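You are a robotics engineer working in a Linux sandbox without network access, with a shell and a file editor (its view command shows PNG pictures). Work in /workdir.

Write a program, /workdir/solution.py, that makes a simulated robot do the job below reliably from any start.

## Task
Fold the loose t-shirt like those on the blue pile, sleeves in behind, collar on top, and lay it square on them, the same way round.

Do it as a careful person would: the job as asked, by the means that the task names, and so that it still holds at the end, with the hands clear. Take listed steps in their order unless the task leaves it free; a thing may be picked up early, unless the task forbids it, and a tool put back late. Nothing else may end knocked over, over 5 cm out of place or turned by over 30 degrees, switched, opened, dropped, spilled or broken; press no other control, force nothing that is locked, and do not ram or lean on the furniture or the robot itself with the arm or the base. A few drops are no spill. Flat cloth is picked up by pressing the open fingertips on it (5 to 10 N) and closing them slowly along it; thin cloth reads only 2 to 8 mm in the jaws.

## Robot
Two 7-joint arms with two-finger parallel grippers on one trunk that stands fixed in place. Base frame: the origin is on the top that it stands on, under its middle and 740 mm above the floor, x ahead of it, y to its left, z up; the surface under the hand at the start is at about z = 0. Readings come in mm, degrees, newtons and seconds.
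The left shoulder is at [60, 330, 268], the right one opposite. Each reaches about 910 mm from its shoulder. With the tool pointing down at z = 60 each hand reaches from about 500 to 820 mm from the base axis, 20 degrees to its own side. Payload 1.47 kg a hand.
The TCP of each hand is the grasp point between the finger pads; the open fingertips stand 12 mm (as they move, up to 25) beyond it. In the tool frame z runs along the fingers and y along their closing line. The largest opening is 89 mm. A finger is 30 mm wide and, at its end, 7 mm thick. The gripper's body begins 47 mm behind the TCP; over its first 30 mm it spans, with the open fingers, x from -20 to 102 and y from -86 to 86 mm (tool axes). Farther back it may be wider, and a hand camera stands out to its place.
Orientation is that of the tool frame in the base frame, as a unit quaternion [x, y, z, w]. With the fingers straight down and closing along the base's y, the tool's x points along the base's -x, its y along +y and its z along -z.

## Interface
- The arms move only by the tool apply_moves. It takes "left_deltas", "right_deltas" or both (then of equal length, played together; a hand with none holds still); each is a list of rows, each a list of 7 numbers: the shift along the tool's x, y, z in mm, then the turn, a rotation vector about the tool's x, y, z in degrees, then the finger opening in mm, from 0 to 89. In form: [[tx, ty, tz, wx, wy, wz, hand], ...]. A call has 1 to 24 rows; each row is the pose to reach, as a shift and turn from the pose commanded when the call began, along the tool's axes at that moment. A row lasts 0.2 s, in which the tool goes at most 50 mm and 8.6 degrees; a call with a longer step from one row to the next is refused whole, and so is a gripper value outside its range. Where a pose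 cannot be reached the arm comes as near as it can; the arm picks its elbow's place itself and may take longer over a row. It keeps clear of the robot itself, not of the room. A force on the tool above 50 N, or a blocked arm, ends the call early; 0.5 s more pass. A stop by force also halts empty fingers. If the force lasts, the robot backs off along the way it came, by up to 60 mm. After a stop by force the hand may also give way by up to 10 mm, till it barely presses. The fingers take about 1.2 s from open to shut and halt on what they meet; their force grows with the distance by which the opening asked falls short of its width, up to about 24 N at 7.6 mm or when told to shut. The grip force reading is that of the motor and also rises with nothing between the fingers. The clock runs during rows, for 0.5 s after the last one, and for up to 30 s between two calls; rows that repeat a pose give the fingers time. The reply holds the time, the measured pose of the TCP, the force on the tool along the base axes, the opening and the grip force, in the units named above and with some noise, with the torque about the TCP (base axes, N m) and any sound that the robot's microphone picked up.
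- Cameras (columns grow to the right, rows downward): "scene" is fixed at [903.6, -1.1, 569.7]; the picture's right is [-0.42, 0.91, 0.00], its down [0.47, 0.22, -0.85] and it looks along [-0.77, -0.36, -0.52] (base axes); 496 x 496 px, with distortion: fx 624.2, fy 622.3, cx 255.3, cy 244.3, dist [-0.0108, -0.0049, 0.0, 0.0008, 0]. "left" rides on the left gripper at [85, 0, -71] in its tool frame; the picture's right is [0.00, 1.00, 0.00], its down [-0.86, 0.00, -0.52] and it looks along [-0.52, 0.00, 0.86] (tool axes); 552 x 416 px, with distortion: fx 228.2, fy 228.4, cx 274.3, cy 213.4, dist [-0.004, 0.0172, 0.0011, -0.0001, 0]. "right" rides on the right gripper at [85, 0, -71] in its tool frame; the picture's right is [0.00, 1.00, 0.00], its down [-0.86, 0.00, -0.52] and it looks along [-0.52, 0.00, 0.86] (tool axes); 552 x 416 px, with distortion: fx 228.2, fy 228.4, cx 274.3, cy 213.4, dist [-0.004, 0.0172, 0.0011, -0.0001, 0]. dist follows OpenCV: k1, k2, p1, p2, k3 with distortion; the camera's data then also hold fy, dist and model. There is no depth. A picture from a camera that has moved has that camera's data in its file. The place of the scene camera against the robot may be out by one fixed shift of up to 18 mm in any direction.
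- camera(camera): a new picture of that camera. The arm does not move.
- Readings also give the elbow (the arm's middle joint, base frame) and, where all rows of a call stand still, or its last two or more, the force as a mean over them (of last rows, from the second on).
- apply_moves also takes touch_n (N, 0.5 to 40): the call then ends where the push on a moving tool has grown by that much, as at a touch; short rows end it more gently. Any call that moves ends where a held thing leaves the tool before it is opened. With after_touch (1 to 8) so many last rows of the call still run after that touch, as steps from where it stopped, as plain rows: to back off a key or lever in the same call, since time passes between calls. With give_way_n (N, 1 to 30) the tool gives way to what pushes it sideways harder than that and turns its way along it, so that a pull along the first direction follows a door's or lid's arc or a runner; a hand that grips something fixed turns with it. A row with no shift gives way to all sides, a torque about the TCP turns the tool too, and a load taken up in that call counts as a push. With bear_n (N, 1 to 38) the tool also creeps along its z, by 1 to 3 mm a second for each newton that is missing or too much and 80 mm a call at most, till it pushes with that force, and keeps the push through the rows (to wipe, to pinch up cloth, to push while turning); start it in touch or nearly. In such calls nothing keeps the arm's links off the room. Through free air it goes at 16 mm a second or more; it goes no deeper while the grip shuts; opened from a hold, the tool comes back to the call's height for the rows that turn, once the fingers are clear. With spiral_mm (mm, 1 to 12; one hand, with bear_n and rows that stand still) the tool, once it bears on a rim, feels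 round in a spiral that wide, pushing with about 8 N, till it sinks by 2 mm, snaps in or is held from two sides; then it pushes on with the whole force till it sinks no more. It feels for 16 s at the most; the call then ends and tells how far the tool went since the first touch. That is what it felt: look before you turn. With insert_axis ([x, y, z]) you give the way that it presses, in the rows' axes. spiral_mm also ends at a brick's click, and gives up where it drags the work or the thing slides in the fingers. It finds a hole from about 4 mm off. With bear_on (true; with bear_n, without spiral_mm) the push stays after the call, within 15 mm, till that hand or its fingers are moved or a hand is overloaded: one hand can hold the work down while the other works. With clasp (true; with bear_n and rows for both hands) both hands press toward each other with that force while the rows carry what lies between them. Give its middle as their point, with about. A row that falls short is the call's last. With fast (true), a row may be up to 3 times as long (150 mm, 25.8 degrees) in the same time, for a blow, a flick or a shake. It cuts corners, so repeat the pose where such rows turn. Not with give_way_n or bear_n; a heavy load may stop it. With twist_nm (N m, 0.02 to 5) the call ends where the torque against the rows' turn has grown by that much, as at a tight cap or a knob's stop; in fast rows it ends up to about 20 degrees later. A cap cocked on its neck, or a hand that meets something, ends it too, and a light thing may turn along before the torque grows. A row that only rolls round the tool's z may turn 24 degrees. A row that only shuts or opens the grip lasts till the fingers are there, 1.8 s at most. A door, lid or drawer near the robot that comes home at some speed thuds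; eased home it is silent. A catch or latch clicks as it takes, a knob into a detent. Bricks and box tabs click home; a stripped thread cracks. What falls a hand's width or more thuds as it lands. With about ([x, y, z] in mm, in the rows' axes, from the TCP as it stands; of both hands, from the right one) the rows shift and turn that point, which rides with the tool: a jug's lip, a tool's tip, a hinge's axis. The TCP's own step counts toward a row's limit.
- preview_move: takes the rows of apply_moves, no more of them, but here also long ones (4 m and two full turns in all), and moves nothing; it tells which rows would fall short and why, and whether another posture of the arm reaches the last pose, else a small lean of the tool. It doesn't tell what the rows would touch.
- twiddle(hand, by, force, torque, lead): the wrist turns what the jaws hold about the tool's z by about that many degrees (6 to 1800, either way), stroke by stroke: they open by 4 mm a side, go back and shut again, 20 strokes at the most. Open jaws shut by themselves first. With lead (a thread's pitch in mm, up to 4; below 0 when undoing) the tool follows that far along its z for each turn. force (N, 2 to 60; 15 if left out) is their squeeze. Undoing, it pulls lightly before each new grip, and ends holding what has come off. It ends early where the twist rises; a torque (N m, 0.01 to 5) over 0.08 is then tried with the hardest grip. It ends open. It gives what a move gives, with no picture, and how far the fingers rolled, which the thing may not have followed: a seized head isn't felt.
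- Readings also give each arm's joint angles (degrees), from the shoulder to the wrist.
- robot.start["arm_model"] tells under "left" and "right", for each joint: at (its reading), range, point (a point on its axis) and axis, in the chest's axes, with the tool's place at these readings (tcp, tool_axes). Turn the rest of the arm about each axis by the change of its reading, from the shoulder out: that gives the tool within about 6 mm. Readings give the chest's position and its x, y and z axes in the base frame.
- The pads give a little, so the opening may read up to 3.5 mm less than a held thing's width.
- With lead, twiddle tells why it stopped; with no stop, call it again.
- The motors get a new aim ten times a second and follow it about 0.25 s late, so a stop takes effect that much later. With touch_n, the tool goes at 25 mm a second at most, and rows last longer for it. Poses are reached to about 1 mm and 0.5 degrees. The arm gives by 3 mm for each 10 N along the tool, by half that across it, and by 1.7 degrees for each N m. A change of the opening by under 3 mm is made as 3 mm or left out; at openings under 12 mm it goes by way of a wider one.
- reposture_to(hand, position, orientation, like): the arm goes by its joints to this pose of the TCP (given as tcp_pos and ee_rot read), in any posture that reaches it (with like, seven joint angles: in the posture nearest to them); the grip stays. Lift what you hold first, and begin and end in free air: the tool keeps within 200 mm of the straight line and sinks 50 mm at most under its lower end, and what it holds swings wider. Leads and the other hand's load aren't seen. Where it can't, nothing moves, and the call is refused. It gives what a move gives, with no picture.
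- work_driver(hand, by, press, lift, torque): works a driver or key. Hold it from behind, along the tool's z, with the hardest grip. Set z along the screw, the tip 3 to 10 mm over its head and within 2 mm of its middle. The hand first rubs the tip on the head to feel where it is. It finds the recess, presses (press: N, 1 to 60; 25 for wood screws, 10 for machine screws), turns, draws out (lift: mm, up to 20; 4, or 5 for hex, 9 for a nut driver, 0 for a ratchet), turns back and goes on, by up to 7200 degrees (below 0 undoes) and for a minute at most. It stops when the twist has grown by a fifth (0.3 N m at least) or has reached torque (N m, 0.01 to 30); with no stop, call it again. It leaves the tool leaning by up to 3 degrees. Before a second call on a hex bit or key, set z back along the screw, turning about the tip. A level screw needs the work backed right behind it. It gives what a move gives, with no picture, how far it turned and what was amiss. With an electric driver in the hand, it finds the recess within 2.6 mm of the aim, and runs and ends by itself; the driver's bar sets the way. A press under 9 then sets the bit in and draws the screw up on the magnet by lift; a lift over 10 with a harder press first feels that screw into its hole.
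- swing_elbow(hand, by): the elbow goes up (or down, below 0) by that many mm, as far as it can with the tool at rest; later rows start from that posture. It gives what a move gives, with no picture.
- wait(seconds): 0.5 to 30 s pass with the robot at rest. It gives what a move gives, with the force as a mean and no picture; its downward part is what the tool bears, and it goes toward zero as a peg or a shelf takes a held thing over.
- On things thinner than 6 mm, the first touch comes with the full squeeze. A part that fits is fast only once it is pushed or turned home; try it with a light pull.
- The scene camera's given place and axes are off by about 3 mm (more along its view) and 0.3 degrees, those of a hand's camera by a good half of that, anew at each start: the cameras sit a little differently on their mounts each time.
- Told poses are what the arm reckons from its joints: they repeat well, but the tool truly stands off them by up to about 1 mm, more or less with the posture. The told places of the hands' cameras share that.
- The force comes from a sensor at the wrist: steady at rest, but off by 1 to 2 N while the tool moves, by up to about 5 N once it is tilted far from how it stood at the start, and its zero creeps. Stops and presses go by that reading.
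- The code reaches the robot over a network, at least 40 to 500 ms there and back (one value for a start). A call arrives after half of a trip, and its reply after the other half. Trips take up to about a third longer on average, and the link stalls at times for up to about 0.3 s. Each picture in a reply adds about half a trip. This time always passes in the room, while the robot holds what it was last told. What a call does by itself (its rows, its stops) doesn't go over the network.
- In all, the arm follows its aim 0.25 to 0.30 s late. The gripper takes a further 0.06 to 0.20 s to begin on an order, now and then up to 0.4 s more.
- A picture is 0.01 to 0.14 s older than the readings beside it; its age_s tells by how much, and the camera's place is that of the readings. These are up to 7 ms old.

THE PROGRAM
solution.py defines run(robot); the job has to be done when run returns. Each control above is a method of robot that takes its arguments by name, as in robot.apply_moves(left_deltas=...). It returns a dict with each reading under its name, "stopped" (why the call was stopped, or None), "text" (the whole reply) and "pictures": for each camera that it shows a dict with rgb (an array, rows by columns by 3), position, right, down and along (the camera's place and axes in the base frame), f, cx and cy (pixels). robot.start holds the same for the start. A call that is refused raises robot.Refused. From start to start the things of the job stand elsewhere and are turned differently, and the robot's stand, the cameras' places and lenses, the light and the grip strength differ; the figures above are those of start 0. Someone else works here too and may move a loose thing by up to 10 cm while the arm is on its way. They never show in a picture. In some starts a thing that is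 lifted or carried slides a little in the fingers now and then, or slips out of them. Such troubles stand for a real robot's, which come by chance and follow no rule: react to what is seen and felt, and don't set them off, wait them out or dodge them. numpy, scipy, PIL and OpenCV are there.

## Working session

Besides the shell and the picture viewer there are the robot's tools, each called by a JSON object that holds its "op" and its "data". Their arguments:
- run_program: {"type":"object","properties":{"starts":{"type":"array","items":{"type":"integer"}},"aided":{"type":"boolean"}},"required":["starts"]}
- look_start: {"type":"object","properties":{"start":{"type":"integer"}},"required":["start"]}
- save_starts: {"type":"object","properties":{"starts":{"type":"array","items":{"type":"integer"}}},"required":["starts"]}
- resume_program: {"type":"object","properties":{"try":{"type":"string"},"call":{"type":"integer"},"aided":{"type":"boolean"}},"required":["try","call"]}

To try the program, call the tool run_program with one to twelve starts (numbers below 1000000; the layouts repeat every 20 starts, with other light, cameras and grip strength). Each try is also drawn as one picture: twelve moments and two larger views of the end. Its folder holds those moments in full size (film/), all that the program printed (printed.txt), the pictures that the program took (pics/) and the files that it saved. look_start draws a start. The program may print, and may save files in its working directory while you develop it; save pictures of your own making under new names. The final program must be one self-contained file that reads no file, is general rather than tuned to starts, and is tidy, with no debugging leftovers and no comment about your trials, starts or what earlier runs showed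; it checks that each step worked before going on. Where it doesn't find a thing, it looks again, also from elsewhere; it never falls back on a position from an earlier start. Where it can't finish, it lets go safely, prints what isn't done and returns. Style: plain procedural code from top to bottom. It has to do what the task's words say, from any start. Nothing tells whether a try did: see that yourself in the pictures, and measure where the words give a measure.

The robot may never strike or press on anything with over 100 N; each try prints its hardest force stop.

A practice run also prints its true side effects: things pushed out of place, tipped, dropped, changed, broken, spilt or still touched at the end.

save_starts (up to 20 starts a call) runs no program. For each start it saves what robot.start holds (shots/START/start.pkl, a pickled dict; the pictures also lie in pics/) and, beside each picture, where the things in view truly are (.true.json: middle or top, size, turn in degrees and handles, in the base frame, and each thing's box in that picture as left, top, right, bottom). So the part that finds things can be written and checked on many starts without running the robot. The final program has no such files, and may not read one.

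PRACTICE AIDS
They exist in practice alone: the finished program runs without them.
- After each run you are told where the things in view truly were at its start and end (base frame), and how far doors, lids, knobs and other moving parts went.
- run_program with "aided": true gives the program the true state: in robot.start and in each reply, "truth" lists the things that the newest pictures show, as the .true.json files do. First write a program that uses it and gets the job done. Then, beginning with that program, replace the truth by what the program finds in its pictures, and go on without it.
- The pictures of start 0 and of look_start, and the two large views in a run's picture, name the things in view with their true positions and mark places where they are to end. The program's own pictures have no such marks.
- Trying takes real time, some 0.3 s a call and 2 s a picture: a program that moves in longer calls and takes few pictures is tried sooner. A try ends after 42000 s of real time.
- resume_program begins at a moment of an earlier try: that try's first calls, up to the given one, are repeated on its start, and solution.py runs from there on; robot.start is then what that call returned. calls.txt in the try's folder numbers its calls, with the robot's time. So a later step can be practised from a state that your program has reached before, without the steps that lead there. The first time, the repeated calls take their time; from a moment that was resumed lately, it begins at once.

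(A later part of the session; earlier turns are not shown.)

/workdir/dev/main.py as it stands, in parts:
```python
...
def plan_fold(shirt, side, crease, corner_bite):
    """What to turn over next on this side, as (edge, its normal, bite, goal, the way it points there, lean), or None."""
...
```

View /workdir/dev/v.png

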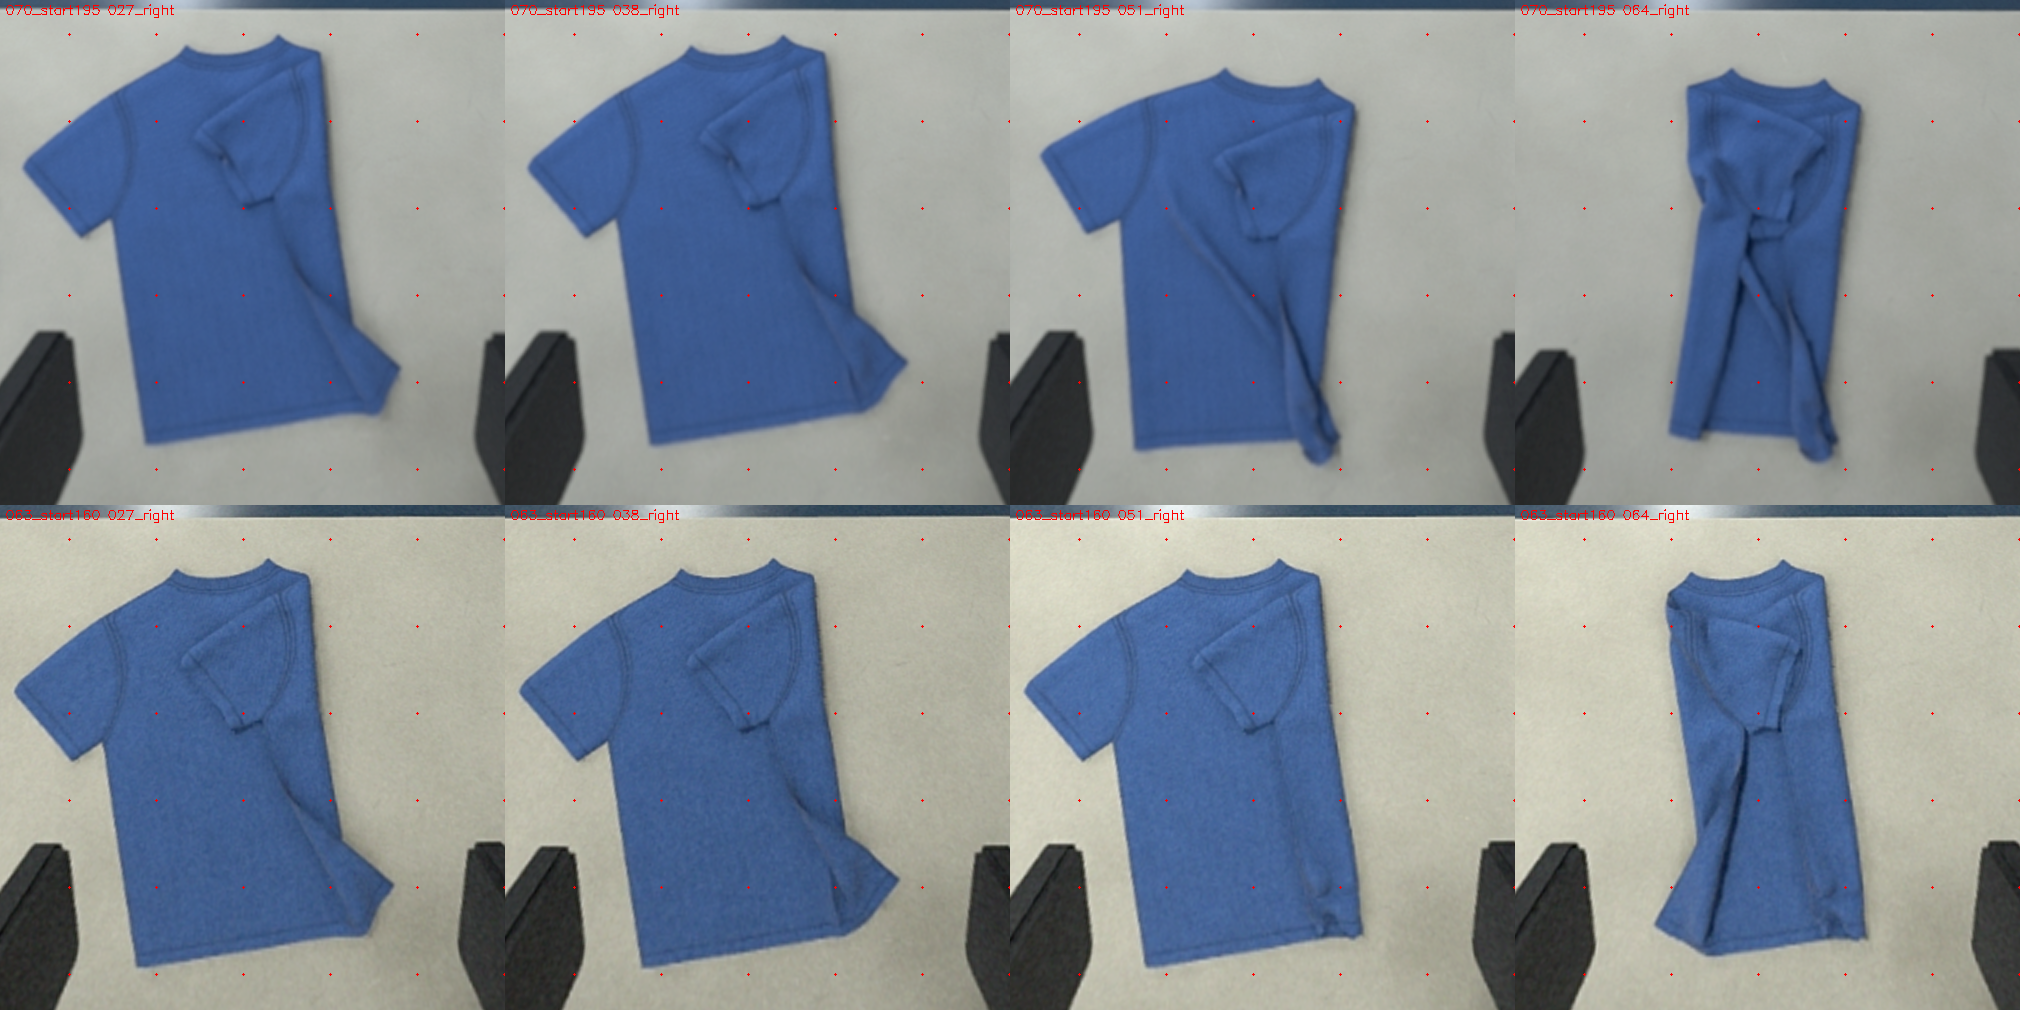

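```bash
cd /workdir && cat dev/exp.sh dev/mkstate.py dev/mk.py; ls dev; tail -40 runs/069_*/solution.py; cat runs/069_*/printed.txt
```

```text
# exp.sh N 'args' [states]
n=$1;a=$2;shift;shift
sed "s/@ARGS@/$a/" /workdir/dev/e$n.tpl > /workdir/dev/e$n.py; cd /workdir; python3 dev/mk.py e$n.py "$@"
"""mkstate.py RUN_START k -> dev/st_START.pkl: the job after the k-th look at the shirt"""
import sys,glob,pickle
sys.path.insert(0,'/workdir/dev')
from strip import *
for a in sys.argv[2:]:
    r,s=a.split('_');d=glob.glob(f'/workdir/runs/{r}_start{s}')[0]
    sh=looks(d)[int(sys.argv[1])][2]
    j={'holding':[],'home':None,'shirt':sh,'pile':first(d),'table_edge':S.find_table_edge(load(pics(d)[1]),S.ARM_BASE['right']+420*S.direction(-10))}
    pickle.dump(j,open(f'/workdir/dev/st_{s}.pkl','wb'));print(s,j['table_edge'],sh['length'])
"""mk.py [final | eN.py t:state.pkl ...] -> solution.py"""
import sys,base64,zlib,re
main=open('/workdir/dev/main.py').read()
if sys.argv[1:]==['final']:
    out=''.join(l for l in main.splitlines(True) if '#DEV' not in l)
else:
    out=main+open('/workdir/dev/spy.py').read()
    if sys.argv[1:]:
        st=[(float(a.split(':')[0]),base64.b64encode(zlib.compress(open(a.split(':')[1],'rb').read())).decode()) for a in sys.argv[2:]]
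        out+=f'\nSTATES={st!r}\n'+open('/workdir/dev/'+sys.argv[1]).read()
open('/workdir/solution.py','w').write(out)
bulge.py
core.py
devlib.py
e1.py
e10.py
e11.py
e12.py
e13.py
e14.py
e15.py
e16.py
e17.py
e18.py
e19.py
e2.py
e20.py
e21.py
e22.py
e23.py
e23.tpl
e24.py
e24.tpl
e25.py
e25.tpl
e26.py
e26.tpl
e3.py
e4.py
e5.py
e6.py
e7.py
e8.py
e9.py
exp.sh
final_030.py
final_043.py
final_056.py
final_063.py
final_070.py
hems.py
k2.py
k3.py
k4.py
kin.py
lib.py
ls.sh
m0.png
m1.png
m2.png
m3.png
m4.png
main.py
main_019.py
main_022.py
main_023.py
main_v1.py
meas.py
mk.py
mkstate.py
mont.py
seq.py
shoulders.py
side.py
spy.py
st_143.pkl
st_149.pkl
st_152.pkl
st_154.pkl
st_160.pkl
st_164.pkl
state.pkl
state.py
stats.py
strip.py
sum.sh
sway.py
t.png
t1.py
t2.py
t3.py
t5.py
t6.py
t7.py
top.py
tr.py
v.png
v.py
v1.png
v2.png
w.py
def save(job,name):
    pickle.dump({k:v for k,v in job.items() if k!='reply'},open(f'state_{name}.pkl','wb')); print('SAVED',name,'call',job['calls'],'t',job['reply']['t'])
def tell(job,tag=''):
    t=job.get('truth',{}).get(('blue t-shirt',False));p=job.get('truth',{}).get(('folded blue t-shirt',True))
    if t and p:
        pile=make_frame(np.array(p['centre']),p['yaw']-90)
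        f=lambda P:[tuple(int(round(x)) for x in (*to_frame(pile,np.array(p)),p[2])) for p in P]
        print('## TRUE',tag,'top',t['top_z'],'c',f([t['centre']]),'corners',f(t['corners']),'own',f(t['own_corners']),'neck',f([t['neck']]),flush=True)
def finale(robot,job):
    pile=job['pile']['frame'];o,u,v=pile;yaw=heading(v)+90
    move(robot,job,'right',[(from_frame(pile,[200,90],180),yaw,-20*u,89),(from_frame(pile,[175,10],72),yaw,-42*u,89)])
    take_picture(robot,'right');tell(job)
    move(robot,job,'right',[(from_frame(pile,[200,90],180),yaw,-20*u,89),(T(600,100,300),yaw,UPRIGHT,89)])
    take_picture(robot,'scene')
def restore(robot,states):
    import base64,zlib
    t=robot.start['t']
    job=pickle.loads(zlib.decompress(base64.b64decode(min(states,key=lambda s:abs(s[0]-t))[1]))); job['reply']=robot.start
    return job

STATES=[(0.0, 'eJyN3XFsG9d9B/BjnTheUQfSFnhGEAVkUhhCUXlimyauG8XHuHXdunLFtE0dd0rIOHbkxJQlW3ZsWZSPduu6m2VIq5oZXpVRCBAEG5RJ2JAZxpSSyBpkfygQOyAIDCijmiFIiymQgC3LVCibbf6+V92X7wvMfxTNx+fj4+8e7977vXfvBbf87MUp7+af/Gjzhdu6Dh966mD306Odoxdu6Tqc2z+6+8KtR7sOHukbvfHXtx44kr1uFzZ0H8v1nNz8xL7DR/Zvzh071Hcwe+RI9uTohc88cWT/vsPdR/uOHNvXN/rT0Qu33jxy9MJt3U/VDvnp6C7vR6PbY0+O/nj0kdHmXbFda3402vXpC7c+1XeyZ/+Nf/KpA1tGf3K+9rdrLsQeHN29e/c3//f6n5v/s8vrG33yJ9s33rttU2bvs0f8x/7hlxevrD1T8uzP6PW/7vqDrs/c+JSu21d/xobr/+q7X//Vb//r6nvbPv9I9u4Lyd/84v/3r+zobfjXq//Vj69/t8PH+g4d7N4/WneG9uVbdq05d+MkD/c853kd/zb8zx9lj/v/8uu2/NgLPwzLfNPT5s+Tp4QnzS8KP0eeMB8Ufpy80bxb+AHymPnjwh8lXzpW893Cdwh/iHze/H7hm4VvIq+Y3y18A3nZ/HbyKfO1wj85G/Vx84/IR8w/FP4+ecH8XeFvk/eav0WeNX9D+GvkafNXyVPmrwh/iTxp/gJ5wvx58kbzi+Qx83PCB8mX+qz+C+8mnzc/QF4xf5y8bP4o+ZT5bq4P5jv4ups/JPx+vu7mm/m6m2/i62t+N19f8w18Hc1vF76Wr6/5J2einjD/iLzR/EPymPn75EtHrf4Lf5t83vwt8or5G+Rl89fIp8xfJR83f4V8xPwl8oL5C8KfJ+81v0ieNT9HnjYfJE+ZHxfeTZ40P8DX0fxxvo7mjwrfzdfXfAdfxyNW//k6mt8vfDNfX/NNfH3N7xa+ga+7+e183c3X8nU3/6QQ9YL5R+S95h8Kf588a/4uedr8bfKU+VvkSfM3yBPmr5E3mr9KHjN/RfhL5Eu9Vv/J582fJ6+YXyQvm58TPkg+ZX6cfNy8m3zE/ABfR/PHhT/K19F8N19H8x18Hc0f4utofj9fR/PNfB3NN/F1NL9b+Aa+jua383XssfrP19H8k8DtH5FXzD8kL5u/Tz5l/q7wt8nHzd8iHzF/g7xg/hp5r/mr5FnzV4S/RJ42f4E8Zf48edL8InnC/JzwQfJG8+PkMfPu33vxtcRPFt47bPVf+OPkr5s/Sv6i+W7ys+Y7yPeZP0S+3fx+8nvNN5OvMd/E5e+2+i98A38v89v5e5mv5e/V7f/FL08tb105Td/LfIF8u/mc8Bnye82nydeYTwgfI38vV/Mh8tfN8+QvmufIz5p3Cm/nOJi38fc1b+Hva97E38t8PX+vQxb/QbcvkL9uPkf+ovkM+VnzafJ95hPCx8i3mw+R32ueJ19jnuPv9azFX3g7f1/zNv6+5i3CmzgO5uv5+5qv5On7mi+Q32s+R77GfIb8vW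cs/uSvm0+Qv2g+JnyI/Kx5nnyfeU54J39f83b+vuZtwls4DuZNHIeDFn+Og/nKAH1f8wXhc+RnzWfI95lPk283nxA+Rn6v+RD5GvO88Bz5e10Wf+HtwtuEtwhvEr5elHPllPv7LpAjPnPkiPMMOa7LNDmu4wT568JRf8bIUd+GuPz4XXD58bvg8gvH76uTy4/fC5cfvxcuP34vXH7cr7j8wnFfWs/lx32sn8qP+xg57pNz5LjfzpC/Jxz3+WlyPBcmyPEcGSPHc2eIy4/nC5dfOJ6POS6/eSeXH899Lj+e+1x+PPe5/MLRrmji8qM9wOU3XzlJ5TdfIEd7iR3trjnysJ1GjvbeNDnahxPkLwp/He03Lr/5EJf/sF1HLr/w7eY5Lr95J5ffvJ3Lb97G5Tdv4fKbN/3e0R+pXUfyRvOVE1FPCE+aL5CnzOfI0+Yz5FnzafJe4QXzCfIR8zHycfMh8inzPHlZeMU8Rz5v3km+ZN5Ofr2/7/RG8zaOv3kLx9+8ieMvPG2+nuNvvvIcxd98gbxgPkc+InzcfIZ8ynyavGw+QV4xHyOfNx8iXxIeO2LXl7zRPEeeMO8kT5q3k6fM28jTwrPmLRx/8yaOv/AR8/Ucf/OV4xR/8wXysvkcecV8hnxe+JL5NHnsqF1f8kbzMfKE8KT5EHnKPE+eNs+RZ807yXuFF8zbyUfM28jHzVs4/uZNHH/hFfP1HH/zlWMUf/MF8lifXV/yRvMZ8oT5NHlSeMp8gjxtPkaeNR8i7zXPkxeEj5jnyMfNO8mnzNvJy8Ir5m3k8+YtHH/zJo7/MbuOHH/zlT6Kv/Ck+QJ5ynyOPG0+Q54V3ms+TV4wnyAfMR8jHxc+ZT5EXjbPk1fMc+Tz5p3kS+bt5LHjbm80b+P4m7dw/M2bOP7C0+brOf7mK0cp/uYL5AXhI+Zz5OPmM+RT5tPkZfMJ8orwefMx8iXzIfLYc3Z9yRuFJ8xz5EnzTvKUeTt5WnjWvI3jb97C8Tdv4vibr+f4m68cofgLL5svkFfM58jnzWfIl8ynyWMn3N5oPkGeMB8jT5oPkafM8+Rp8xx51ryTvFd4wbydfMS8jXzcvEV4E18X8/XCV3rdviB8jhyfO0OO8k+T4/tOkCM+Y+RZ4Yj/EHlKOK5vnjwhHPUnRx4TjvrZST4vHPW/nbwsHL+vNo6/cPx+Wzj+wnF/aOL4C8f9Zz3HXzjubys9FH/hjcJxv10gx/2ZHffzOXLc/2fI8byYFj4hfEz4kPC88JzwTuHtwtvE920R3iR8fX08P/vn//2fx5YPu/0a+ZL5VeGXya9f35veL3yv8K3kjeZ3Cl/udvs18oT5VeGXhfeTJ1F+4VvJUyi/8OWc26+Rp1F+4ZeF95NnUX7hW8l7UX7hy4fcfo28gPILvyy8X/he8hGUX/idwpefjfo4yi/8KvkUyi+8X/he8jLKL/xO4cvPRL2C8gu/Kvwy+TzKL3wv+RLKL/xO4csH3X6N/PrzulZ+4ZeF95M3mu8VvpU8YX6n8OWuqCfNrwm/Kvyy8H7he8lTKL/wO4UvPx31NMov/Cp5FuUX3i98L3kvyi/8TuHLB6JeQPmFXxV+mXwE5Re+V/hW8nGUX/jy/qhPofzCr5KXUX7yCspPPi98SXjspNsbhSeEJ4WnhKeFZ4X3Ci8IHznpjtu48CnhZeEV4fMn3ddxSXis3+2N/e56khCe7HfXt5TwdL+73maF9wov9Lt/FyPCx4VPCS/3u3+PFeHz/e7f9ZLw2Cm3N55y3zcSwpOn3PeflPC08Owp9/2tV3hB+Mgp9/1zXPiU8PIp9/25Inxe+NIp9/0/NuD2xgH3cyQhPCk8NeB+TqWFZwfcz7te4QXhIwPu5+m48KkB93O5LLwifH7A/dxfEh7Lu70x725XJIQnhafy7nZLWng2727/9AovCB/Ju9tX48Kn8u52Wll4Je9u780LXxIeG3S3JxuFJ4QnB93t1ZTw9KC73ZsV3jvobj8XhI8Mutvh48KnhJcH3e38ivB5c+4vLAmPnbbrwv0F4QnhSXPu16SEp825f5QV3mvO/ayC8BFz7q+NC58SXjbn/mBF+Lw59yuX6v3lwzuf/J0X2HUhXye8wfwq+Ubza+Rx4c3my+StwreYr+qn33TffCv5TuEd5nvJ95j3k2eEdyE+5D3CTyBu5IHw84gb+bDwS8KLiCf5y4jnoahPCr+CeJKXhL+JOJPPCn8HcSavCv8AcSZfRDzJPxbuFSxu5OuEN5gvk280X5XHq9V/4c3mW8lbhW8x30vum/eT7xTeYX6ZfI/wjPlV8i7hPYgb+QnhAeJJfh5x6476sPBLiBt5UfjLiCf5JOJGfkV4CXEjf1P4LOJG/g7iQ14V/gHiRr4o/GPE7XDUvTMWH/J1wh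vM95JvNO8njwtvNr9M3ip8i/lVcl/4TvNr5B3C95gvk2eEd52pG/ep1X/hJ87UjR/V6r/w82fqxqFq9V/4JeHFM3XjXLX6L3xS+BXhpTN142u1+i98Vvg7wqvCPxC+eKZuHLBW/4V7Z+vGEyOeFz4kfEz4hPBp4TPC54QvCF8RvmrcufZ7P1s3fh3xFuFtwtvJG87Wje9HPCc8L3yIfCPiL3xC+DR5HPEXPkfejPgLXxG+ap5J7b6H+AtvId+C+AtvJ/cRf+E58p2Iv/Ah8g7EX/gE+R7EX/gMeQbxF75A3oX4k/cg/kfd3kR+AvEnDxB/4e3k5xF/8mHEX3ie/BLiT15E/MlfRvyFT5NPIv7kVxB/8hLiT/4m4k8+i/j3Rf0dxJ+8ivgLbyP/APEnX0T8yT9G/Mm9H1r8ydeZD5E3mI+RbzSfII+bT5M3C281nyHfYj5H7psvkO80XyHvMF81P7n2exSeMW8i7zJvIe8xbyM/ITwwbyc/b95JPiz8knmOvIjrS/6y8Elcd/IrwkuoD+RvCp8V/o7wKuoV+QfCF1GvyD9GvRI+J3xB+IrwVe8vRLyJHOVsEd4mvF14p/Cc8LzwIeFjwieETwufEfGZE74gfEX4qveDovEn935k8RfeJrxdeCf5OvOc8LzwIeFjwieET5M3mM8InxO+IHxF+Kr37yLeJLyFfCPiL7xdeKfwnPC88CHhY8InhE+L7zsjfE74gvAV4avee43GX3iL8DZy1Kt24Z3Cc8LzwofI8fsaEz5Bjt/7tPAZctyX5sjxfFkgx/NohRzPr1Xvj0eed+x4PjaRl4Tj+dtCPikcz/c28qLwS8LR3mgnPy8c7ZlO8hPCe4SjfZUjzwjfI7xD+E7haE/mybcIbxWO9u0QOdrDY+QbhaO9PUGO9vk0OdrzM+Ro/7OjvzBHjv7FAnlVOPo1K1z/0Q86FXX0m5rIS8LRL2shRz+ujRz9vnbyonD0NzvJw34rOfq5efJAOPrXQ+Q9wtGvHyNHHmCCPMwzkHcIR35jhtwXjnzLHHmr8DBfRI780go58lSr1sOp1X/hYR6PHHm/FnLkRdmRR20jD/Ou5FXhyOt2ks8KR944R448c54ceekh8knhyHuPkReFI68+QT4sHHn7afJAOMYFZsgxjjBH3iU8Y75Avkd4h/kK+U6MX+Sj7gvfgvEL8lbUK/Jm1CvyuPCNqFfkDag/5OuEe6hX5B8XrF6RLwr/wHyIvCr8HfMx8lnzCfI3hZfMp8mvmM+QTwp/2XyOvGi+QH7JfIV8WPh581Xr19Xqv3kT+QnhPeYt5F3mbeQZ4XvM28k7zDvJd5rnyH3hW1BPyFtRH8ibUR/I48I3oj6QN6A+kK8T7qE+kH8cWH0gXzRfIP/AfIW8ar5q3cha/Rc+a95E/qZ5C3nJvI38ivBJ83byl807yYvmOfJL5nnyYfMh8vPCA/Mx8hPmE+Q95tPkXcIz5jPke3B9yTtwfcl3Cvdx3cm3BHXrtdbqv/DmoG7d11r9D+rWia3V/6BuXdla/Re+Lqhbn7ZW/4O69WwxL47Xv8U8Ol4vF/PunF4+XbfuLub18Tq9mAfI6/pi3iCvA4x5hrxuMOYlOj17um79Ycx7dK5XnDrtXt84KTxx2r1OcuNp97rKsdPudZiXBt3rNs8Putd5rggvD7rXi54adK8vPT7oXo96ZFCsXy28d9C9DnZ20L1udnrQvc52atC9LndSeGLQvb5346B7PfDYoHv98KW8WG9ceCXvXre8nHevcz6Vd6+LPi58JO9eX72Qd6/H3pt3r9+ezbvXe08LT+Xd68Yn8+515hN597r0jXn3OvaxvHvd+6UBt88PuNfPrwy419svD4j1+Qfc6/mPD7jX/x8ZcO8XUBDeO+DedyA74N6nID3g3tcgNeDeByEpPDEg9lMYcO+/EBO+dMp+vxx/c973oWLO+0SUhU+Z834T4+a8P8WIOe9nUTDn/S96zXm/jKzwtDnvu5Ey5306kua8r0fCnPcBaTTnfUNi5rzPyFK//R6F8z4m8+a87wmc90mB874qFXPehwXO+7bAeZ+XsjnvCwPnfWTgvO/MlDnvUwPnfW3gvA/OuDnvmwOv22fHnPflgfM+PiPmvO8PnPcJgvO+QnDehwjO+xbBeZ8jOO+LVDDnfZTgvO8SnPdpgvO+Tr3mvA8UvG7fKHPeZyqL+i+c97GC875XcN4nC877asF5H6406r9w3ucLzvuCwXkfsRTqv3DepwzO+5rB6/ZBQ/0XzvuswXlfNjjv4wbnfd/gvE9cAvVfOO9DB+d96+C8z10j6r9w3kcPzvvuwXmfPjjv6xdD/RfO+wbCeZ9BOO9LuHTS6r/wun0PzXmfxHlz3lexYs77MJaFT5nzfo7jwkeEF4T3Cs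8KTwtPCU8KTwhvFB4TvnTC7fPCK8LLwqeEjwsfMed9OQvCe4VnhaeFp4Qnzev2DxXeKDxmzvuTLj3n9nnhFeFlc94XdUr4uPAR4QVz3o+1V3hWeFp4ypz3h00KTwhvFB4TviT2pZ0XXhFeFj4lfFz4iPCC8N56v7E/74W1h/Z3P93XNdp124W1R/dlD2WPjP50tGvD9nX/8Yd3PPA3Pzvlj54bfeTGbsfZQwdGu5I3/2a4+uA/7niq9jfHLtzSc/DQ/hv7H3et1XsE7/n0z3731+92+7/66v57/v7fH4iUQf+rA//08x/+7uJvtv3V8aGW76Te+3/uR/zz2tHb9tu/Xv2vfjza1Vy/D/GuT2Ef4nUP2MHBYb/2f54My3rzT8a8mo26Lzwu3BNe7a55ibwkvCg8MC+SZ4T75gGXX7gnvJqreYbLL7xo7nP5hWeE+8Ljwj3h1UNuLwkvCg/M+ftmhPvC48I94dVn3V4SXjSvK795XLjH38u8mom6b14ij5sXyT3zgLz6TM0z5CVzn7xoHhfukQfmpSfcHpBn8LnCPXIf53886nGcn9zD+YV75NWDdv7OqJfMA+E+edHcIw9w/j+NegbnJ/dxfuEeeRzn/0HUPZyfvNpl5ycvmXvkRfPS3qgH5gF5Bucn93F+8jjO/1jUPZyfvPq020vmPnnR3CMPzEt7op7B+cl9nJ88jvOTe8KrB+xzvx/1kvCieUAeCM+Y++S+uUceF+6hPI9Gvbrf7SXzgLwoPDD3yTPCfXOPPC7cQzm/F/XqU24vCS+aB+SB8Ixw39wnjwv3zD0u/z63l4QXzUvfjXogPGMekPvC48I94dUna+6Tl4QXhQfmHpffvPSdqPvmgXCfPI7zCy894vZAuC/cE15Ki/ML98k9nF94qcPtgXCfvJq185OXzINvu90jL+L43W73yAMc3x71DI4n93H8t9zukcdx/C63e+Qejv9m1KsZO1548I2ol3A8eRHH73S7Rx7g+K+73SPP4PgdbvfIfRz/Nbd75HEc/1W3e8KD7eJ44cHDojzCg5Q4njyMj+92jzyM87aoh9frIeFtUQ/rw4NRD+vVV6KOeuhtjXpYb78sfEvUw9/FA1EPf1/3C/9S1PE79e6Levi7/mLUw/vDF6Ie3meSwlujHt73Nkc9vN9+Puq4/3ufizqeI15z1MPnzibhn406nl/ePVHH886LRx3PR++uqON56m2MOp6/3h3CG6KO57i3Lup47l8vWcTRTvAWf+F2+lMMj98W8bB94kX/XdieWSe8gT4H7aI7oo52lLdR+F1RR3vMi0cd7Tfvnqijved9NupoH3qboo72pNcs/HNRR7vU+3zU0Y71Nkc9bPe2Rj1sJyejjna194Woox3ufVH4fVFHe977UtTR/vfujzr6C94DUUf/wtsS9bA/8mXhW6Me9mu+EnX0g7wHo45+k9cWdfSzvIeEb4s6+mueH3X07wLysD+Yijr6jwE5+pvew24PyNFv9bZHHf3cQLj31aijvxyQo3/tfc3tATn66d6OqIf9enLkAbyvRx15g0C4tzPqyD8E5MhXeN+IOvIbAXlJOPIn3jejHuZbyJGf8XZFHfmcgBx5Ie9bbg/IkV/y2qOOfFRAjvyVtzvqyIMF5GHe7NtRD/Nvwr2OqCOP55Mj7xeQh3lF4V466shP+sIDcuQ/S+TIl3qPRB35VV94QI48bYkceV3vO1FHHtgnR944IEf+uSTc+27Ukcf2yZH3DsiRJy+RI6/ufS/qyMP75MjbB+TI85fIMS7gPRr1cByBHOMOgfASOcYvvO9HPRzvIMf4SECO8ZQSeSAc4zXenqhjfMcnx3hQQI7xoxI5xpu8x6LuC8d4lk8eCC8KLwmvCsf4HXtcuC88Izwcf+TyCy+Zczyrwr0etzeY8/WKC2815+vum3M96RCeQXmovvUID1Ae8mGUh+ut8EmUh7yEz6Xf3azwKspDvojP5d9vr9sbzPm+ETfn+0yrcN+c71cdwjMoD3kPysP3PXwu3VeHhRfxueST+Fy+zwufRXn4/o/PpefIonDviJWHvMGcn19xc37etQr3zfm52YHPJc8I70F5yAN8Lvmw8CLKQ+2ESXwutyuEz6I83N7A55Iv4nOp/eMddXuDObej4ubc7mo1r2unCe/A+am9l8Hx5D04ntqTgfBhnIe8iOOpHTuJ47l9K3wW56H2cxXHky/ieGqfe3323+QNwuPm3C9oxfHkPo6nfkcHjifPCO/BebgfhOPJh3E89bOKOJ58EsdTP66E48lnhVdxHuo/LuJ4cu+YHU/90wZz7s/GcTz1f1txPLmP4x+OegeOJ88I78F5qF8f4HjyYRxPeYMijiefhHNeQvgsnPIbVTjlQxbhlD/xjtt/U76lAU75mTic8j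mtcMr/+HDKF3XAKb+UgVM+qgdO+asATvmuYfgXhFM+rQin/NsknPJ1JTjl92bhnxNO+cMqfJNwyk8uwu8RHhd+l/CNwikfG5anQTjne+GUHw7jQPnk0OlPGGfKV4dO+e3weq0TTvnz8LrfIZzy82H9uUs45f/D+nmPcBpfCOv5pqiHv4tm4TTeEf6+eHwkrM9RD3+/NP4S/t6Twml8J7xv0HhQeJ+5TziNN4X3KxqfCu9vNJ4V3g+3CKfxsvC+SuNr4X34K8Jp/C68n9N433B4fxZO44nhc4THH8PnSNR7wudO1DPhc8rtPH7aET4fo+6Hz9Oo4zlbN54bPq/dzuPF4fP9a27n8Wi0E3j8ejFst7idx8fD9olwHn+fDdtdUQ/bRTzuH7b3oj4Ztg+jXgzbk27n+Qlhu448bAd+y+08XwLtSZ5fEbYzeT4Gjqf5G2jH8nyPsH1L80PC9jB52H7ucDvPVwnb4eRot/N8mLA9z/NncH7ysL9Ajv4Fz+cJ+x00/wf9FJ4vhH4Nzy+C83yksH9E85fQn+L5TmE/ixz9Mp5PhX4cz79Cv4/na4X9QZ6vhfOTo7/J89ngPF8O/Vaed4d+Ls/rQ7+4bj4hzk8e9q95niHOT47+O8+rhPP8TOQBeD4n8gZ180VxfppfirwEz1MN8xXkYX6DPMyHPOZ2nmeLvArPy0Uehuf3Im/D84HhPH84zP/wvGKcnzzML/3A7Tz/GXkqni+NvBbPr4bzfGzkx3j+NvJpPN87zLORIy/H88mRx+P558j71c1Xx/nJkT/k+fDIN/L8eeQneb59mLckR56T5/MjL1o3/x/nF87vFyAfy+8jwPn9BeR1+X0H5IH5/Qg4v0+BfDK/f4H8M7+vgXw1v9+B/Da/DwLn90eQJ+f3TZBXr3tvBXl1cuTt+T0m5Pn5fahh4RhH4PewMO5Q9/6X8A7hvvBW4XHhDcI94VXx/lpJeLHeb74feOtzB5+68XrgzTf/Nvz2f7JdJ/fX3vzr+pManr/4xh/fMv0MXhQ8cPDQITs88caDX/rXv1vYVvubNX2He0Z3NR+78Om+7JOH9j+x/6mn94/qt/j+8nzVv+9v39/2Z2s3Pr/m+fcjb/HVTn/bRNObf/TrvtoHnxs9tvn/AG2ws4E=')]
VARIANTS=[(34,0),(40,0),(46,0)]
def describe(*a): pass
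def run(robot):
    global trace
    job=restore(robot,STATES);robot=Spy(robot,job);shirt=job['shirt']
    trace=lambda job,hands:log.append(f"z={pose_now(job,'right')[0][2]:.1f},w={job['reply']['right_gripper_width']}")
    for bite,scoop in VARIANTS:
        log=[]
        edge,normal,_,goal,way,lean=plan_fold(shirt,1,99)
        yaw = nearest_turn(heading(normal) + 90, WORK_HEADING + 180, 180)
        try:
            pinch(robot, job, "right", edge, normal, yaw, bite, scoop=scoop)
            start = pose_now(job, "right");tip = flat(goal) - (bite - 2) * way + 14 * UP;span = np.linalg.norm(flat(tip - start[0]))
            move(robot, job, "right", arc(start, (tip, nearest_turn(heading(way) + 90, yaw, 180), -lean * way), max(30.0, 0.35 * span), int(max(8, span / 16))))
            print('HELD',bite,scoop,log[2:]);let_go(robot, job, way, smooth=True)
            look_at_shirt(robot, job, lambda across, along: across < 60);return
        except Mishap as m:
            print('MISS',bite,scoop,log[2:]);rise(robot,job)
        look_at_shirt(robot, job, lambda across, along: across < 60)
HELD 34 0 ['z=3.3,w=33.8', 'z=2.7,w=2.9', 'z=11.1,w=2.5']
```

```bash
cd /workdir && cat dev/e26.tpl; for r in 064 065 066 067 068 069; do for d in runs/${r}_*; do echo $d; head -3 $d/calls.txt | tr '\n' ';'; cat $d/printed.txt; done; done; cat dev/strip.py; grep -n camera runs/063_start164/calls.txt | head -20 | tr '\n' ';'; grep -n camera runs/063_start160/calls.txt | head -12 | tr '\n' ';'
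```

```text
VARIANTS=@ARGS@
def describe(*a): pass
def run(robot):
    global trace
    job=restore(robot,STATES);robot=Spy(robot,job);shirt=job['shirt']
    trace=lambda job,hands:log.append(f"z={pose_now(job,'right')[0][2]:.1f},w={job['reply']['right_gripper_width']}")
    for bite,scoop in VARIANTS:
        log=[]
        edge,normal,_,goal,way,lean=plan_fold(shirt,1,99)
        yaw = nearest_turn(heading(normal) + 90, WORK_HEADING + 180, 180)
        try:
            pinch(robot, job, "right", edge, normal, yaw, bite, scoop=scoop)
            start = pose_now(job, "right");tip = flat(goal) - (bite - 2) * way + 14 * UP;span = np.linalg.norm(flat(tip - start[0]))
            move(robot, job, "right", arc(start, (tip, nearest_turn(heading(way) + 90, yaw, 180), -lean * way), max(30.0, 0.35 * span), int(max(8, span / 16))))
            print('HELD',bite,scoop,log[2:]);let_go(robot, job, way, smooth=True)
            look_at_shirt(robot, job, lambda across, along: across < 60);return
        except Mishap as m:
            print('MISS',bite,scoop,log[2:]);rise(robot,job)
        look_at_shirt(robot, job, lambda across, along: across < 60)
runs/064_start164
1 2.9 s reposture_to;2 7.7 s reposture_to;3 8.1 s camera;MISS 26 0 ['z=2.0,w=25.6', 'z=0.7,w=0.0']
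MISS 26 0 ['z=1.6,w=25.6', 'z=0.7,w=0.0']
MISS 26 10 ['z=4.4,w=25.9', 'z=0.6,w=0.0']
HELD 34 10 ['z=4.4,w=33.9', 'z=1.3,w=1.9', 'z=11.4,w=1.9']
runs/065_start164
1 2.9 s reposture_to;2 7.7 s reposture_to;3 8.1 s camera;MISS 26 10 ['z=4.3,w=25.6', 'z=0.7,w=0.0']
MISS 26 10 ['z=4.3,w=25.6', 'z=0.8,w=0.0']
HELD 34 10 ['z=4.5,w=33.6', 'z=1.6,w=2.4', 'z=10.5,w=2.4']
runs/066_start164
1 2.9 s reposture_to;2 7.7 s reposture_to;3 8.1 s camera;HELD 34 0 ['z=1.6,w=33.6', 'z=1.0,w=2.4', 'z=10.3,w=1.9']
runs/067_start160
1 2.8 s reposture_to;2 7.5 s reposture_to;3 7.7 s camera;HELD 34 0 ['z=2.7,w=34.0', 'z=1.9,w=2.4', 'z=11.7,w=2.0']
runs/068_start143
1 2.7 s reposture_to;2 7.2 s reposture_to;3 7.3 s camera;HELD 34 0 ['z=2.7,w=33.6', 'z=1.8,w=1.5', 'z=10.4,w=1.5']
runs/069_start152
1 2.8 s reposture_to;2 7.3 s reposture_to;3 7.5 s camera;HELD 34 0 ['z=3.3,w=33.8', 'z=2.7,w=2.9', 'z=11.1,w=2.5']
"""strip.py RUN... : replay the shirt looks offline; profile after each look until the strip is done"""
import sys,glob,cv2,numpy as np
sys.path.insert(0,'/workdir/dev')
from bulge import *
def looks(d,SLEEVES=False):
    shirt=None;out=[]
    for f in pics(d)[1:]:
        p=load(f)
        if p['position'][2]<480: continue
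        spot=S.flat(p['position'])+p['along']*(-p['position'][2]/p['along'][2])*[1,1,0]
        pat=S.cloth_patches(job,p,spot,5)
        if not pat: continue
        o=max(pat,key=S.area)
        m=S.measure_open_shirt(o) if S.area(o)>150000 else None
        if m and (not out or len(out)<3) and (shirt is None or S.area(o)>0.97*S.area(shirt['outline'])): shirt=m;out=[(f,p,dict(shirt))];continue
        if shirt is None: continue
        L=S.to_frame(shirt['frame'],shirt['outline'])
        if L[L[:,1]>(200 if SLEEVES else -50),0].max()>118: un=lambda a,b:a<60
        elif L[:,0].min()<-112: un=lambda a,b:-a<60
        else: un=lambda a,b:b>0
        if S.area(o)<55000: break
        fr,mis=S.fit_frame(shirt,o,un);shirt=dict(shirt,frame=fr,outline=o)
        if S.area(o)<55000: break
        out.append((f,p,dict(shirt)))
    return out
def crop(p,sh,x0=-170,x1=170,y0=200,y1=480,s=1.0):
    a,b=np.meshgrid(np.arange(x0,x1,s),np.arange(y1,y0,-s))
    im=S.colours_at(p,S.from_frame(sh['frame'],np.dstack([a,b]),6)).clip(0,255)
    im=np.ascontiguousarray((255*(im/255)**0.7).astype('u1'))
    for x in(-90,90): im[::6,int((x-x0)/s)]=(255,0,0)
    return im
def prof(sh):
    L=S.to_frame(sh['frame'],sh['outline']);r=[]
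    for y in (20,100,180,260,300,330,360,385):
        c=L[np.abs(L[:,1]-y)<2,0];r.append(f"{c.min():.0f}/{c.max():.0f}")
    up=L[L[:,1]>280]
    return ' '.join(r)+f"  max {up[:,0].min():.0f}@{up[up[:,0].argmin(),1]:.0f} {up[:,0].max():.0f}@{up[up[:,0].argmax(),1]:.0f}"
if __name__=='__main__':
    from v import mont
    ims=[]
    for run in sys.argv[1:]:
        for d in sorted(glob.glob(f'/workdir/runs/{run}*')):
            o=looks(d);f,p,sh=o[-2]
            print(d[-12:],len(o),f"L={sh['length']:.0f} h={sh['half']:.0f}",prof(sh),flush=True)
            im=crop(p,sh);cv2.putText(im,d[-3:],(5,18),0,0.6,(255,0,0),2);ims.append(im)
    mont(ims,5)
3:3 8.1 s camera;5:5 13.5 s camera;7:7 15.9 s camera;9:9 18.4 s camera;11:11 23.7 s camera;13:13 28.3 s camera;21:21 50.6 s camera;23:23 54.7 s camera;30:30 68.1 s camera;32:32 72.5 s camera;39:39 86.3 s camera;41:41 91.5 s camera;48:48 104.9 s camera;50:50 109.8 s camera;57:57 125.0 s camera;59:59 129.1 s camera;67:67 144.5 s camera;69:69 148.7 s camera;77:77 168.0 s camera;79:79 172.8 s camera;3:3 7.7 s camera;5:5 12.7 s camera;7:7 14.5 s camera;9:9 16.5 s camera;11:11 21.5 s camera;13:13 25.1 s camera;21:21 40.8 s camera;23:23 44.5 s camera;30:30 56.8 s camera;32:32 60.5 s camera;40:40 76.6 s camera;42:42 80.2 s camera;
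```

```bash
cd /workdir && sed -i 's/plan_fold(shirt,1,99)/plan_fold(shirt,1,99,26)/' dev/e26.tpl && python3 dev/mkstate.py 2 070_195 && python3 dev/mkstate.py 3 063_164 && sh dev/exp.sh 26 '[(26,0),(29,0),(32,0),(35,0)]' 57.5:dev/st_195.pkl 86.3:dev/st_164.pkl && python3 -c "import solution"
```

```text
195 (array([0.70945597, 0.70474976, 0.        ]), np.float64(332.7489806128003)) 445.93373101807623
164 (array([0.70369165, 0.7105055 , 0.        ]), np.float64(329.67037936784243)) 442.21875385448317
```

{"op": "resume_program", "data": {"try": "070_start195", "call": 30}}

```text
start 195: the program ran to its end; ended at 75 s after 11 calls; force stops 0; side effects: none; picture: runs/071_start195/film.png
truly, at the start (base frame, mm): blue t-shirt middle [492.0, -380.0, 2.0], its own corners (two of the hem, then the upper outer ends) [[487.0, -665.0, 2.0], [220.0, -466.0, 2.0], [357.0, -137.0, 3.0], [763.0, -438.0, 3.0]], the middle of its top edge [612.0, -217.0, 2.0], 100% lying open; folded blue t-shirt middle [196.0, -85.0, 31.0], turned 134.0 degrees; folded blue t-shirt middle [182.0, -86.0, 10.0], turned 131.0 degrees
truly, at the end (base frame, mm): blue t-shirt middle [468.0, -363.0, 4.0], its own corners (two of the hem, then the upper outer ends) [[390.0, -569.0, 17.0], [222.0, -468.0, 2.0], [362.0, -137.0, 2.0], [526.0, -259.0, 15.0]], the middle of its top edge [614.0, -225.0, 2.0], 79% lying open
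HELD 26 0 ['z=2.9,w=26.2', 'z=1.8,w=1.9', 'z=10.5,w=1.9']
```

{"op": "resume_program", "data": {"try": "063_start164", "call": 39}}

```text
start 164: the program crashed; ended at 109 s after 11 calls; force stops 0; side effects: none; picture: runs/072_start164/film.png
truly, at the start (base frame, mm): blue t-shirt middle [484.0, -372.0, 2.0], its own corners (two of the hem, then the upper outer ends) [[477.0, -657.0, 2.0], [211.0, -456.0, 2.0], [352.0, -128.0, 3.0], [754.0, -433.0, 3.0]], the middle of its top edge [606.0, -210.0, 2.0], 100% lying open; folded blue t-shirt middle [204.0, -79.0, 31.0], turned 145.0 degrees; folded blue t-shirt middle [195.0, -89.0, 10.0], turned 143.0 degrees
truly, at the end (base frame, mm): blue t-shirt middle [465.0, -353.0, 4.0], its own corners (two of the hem, then the upper outer ends) [[416.0, -577.0, 9.0], [217.0, -457.0, 2.0], [357.0, -129.0, 1.0], [544.0, -255.0, 21.0]], the middle of its top edge [610.0, -212.0, 2.0], 80% lying open
MISS 26 0 ['z=1.8,w=25.9', 'z=1.0,w=1.3', 'z=10.1,w=0.8']
Traceback (most recent call last):
  File "solution.py", line 949, in run
    edge,normal,_,goal,way,lean=plan_fold(shirt,1,99,26)
    ^^^^^^^^^^^^^^^^^^^^^^^^^^^
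TypeError: cannot unpack non-iterable NoneType object
```

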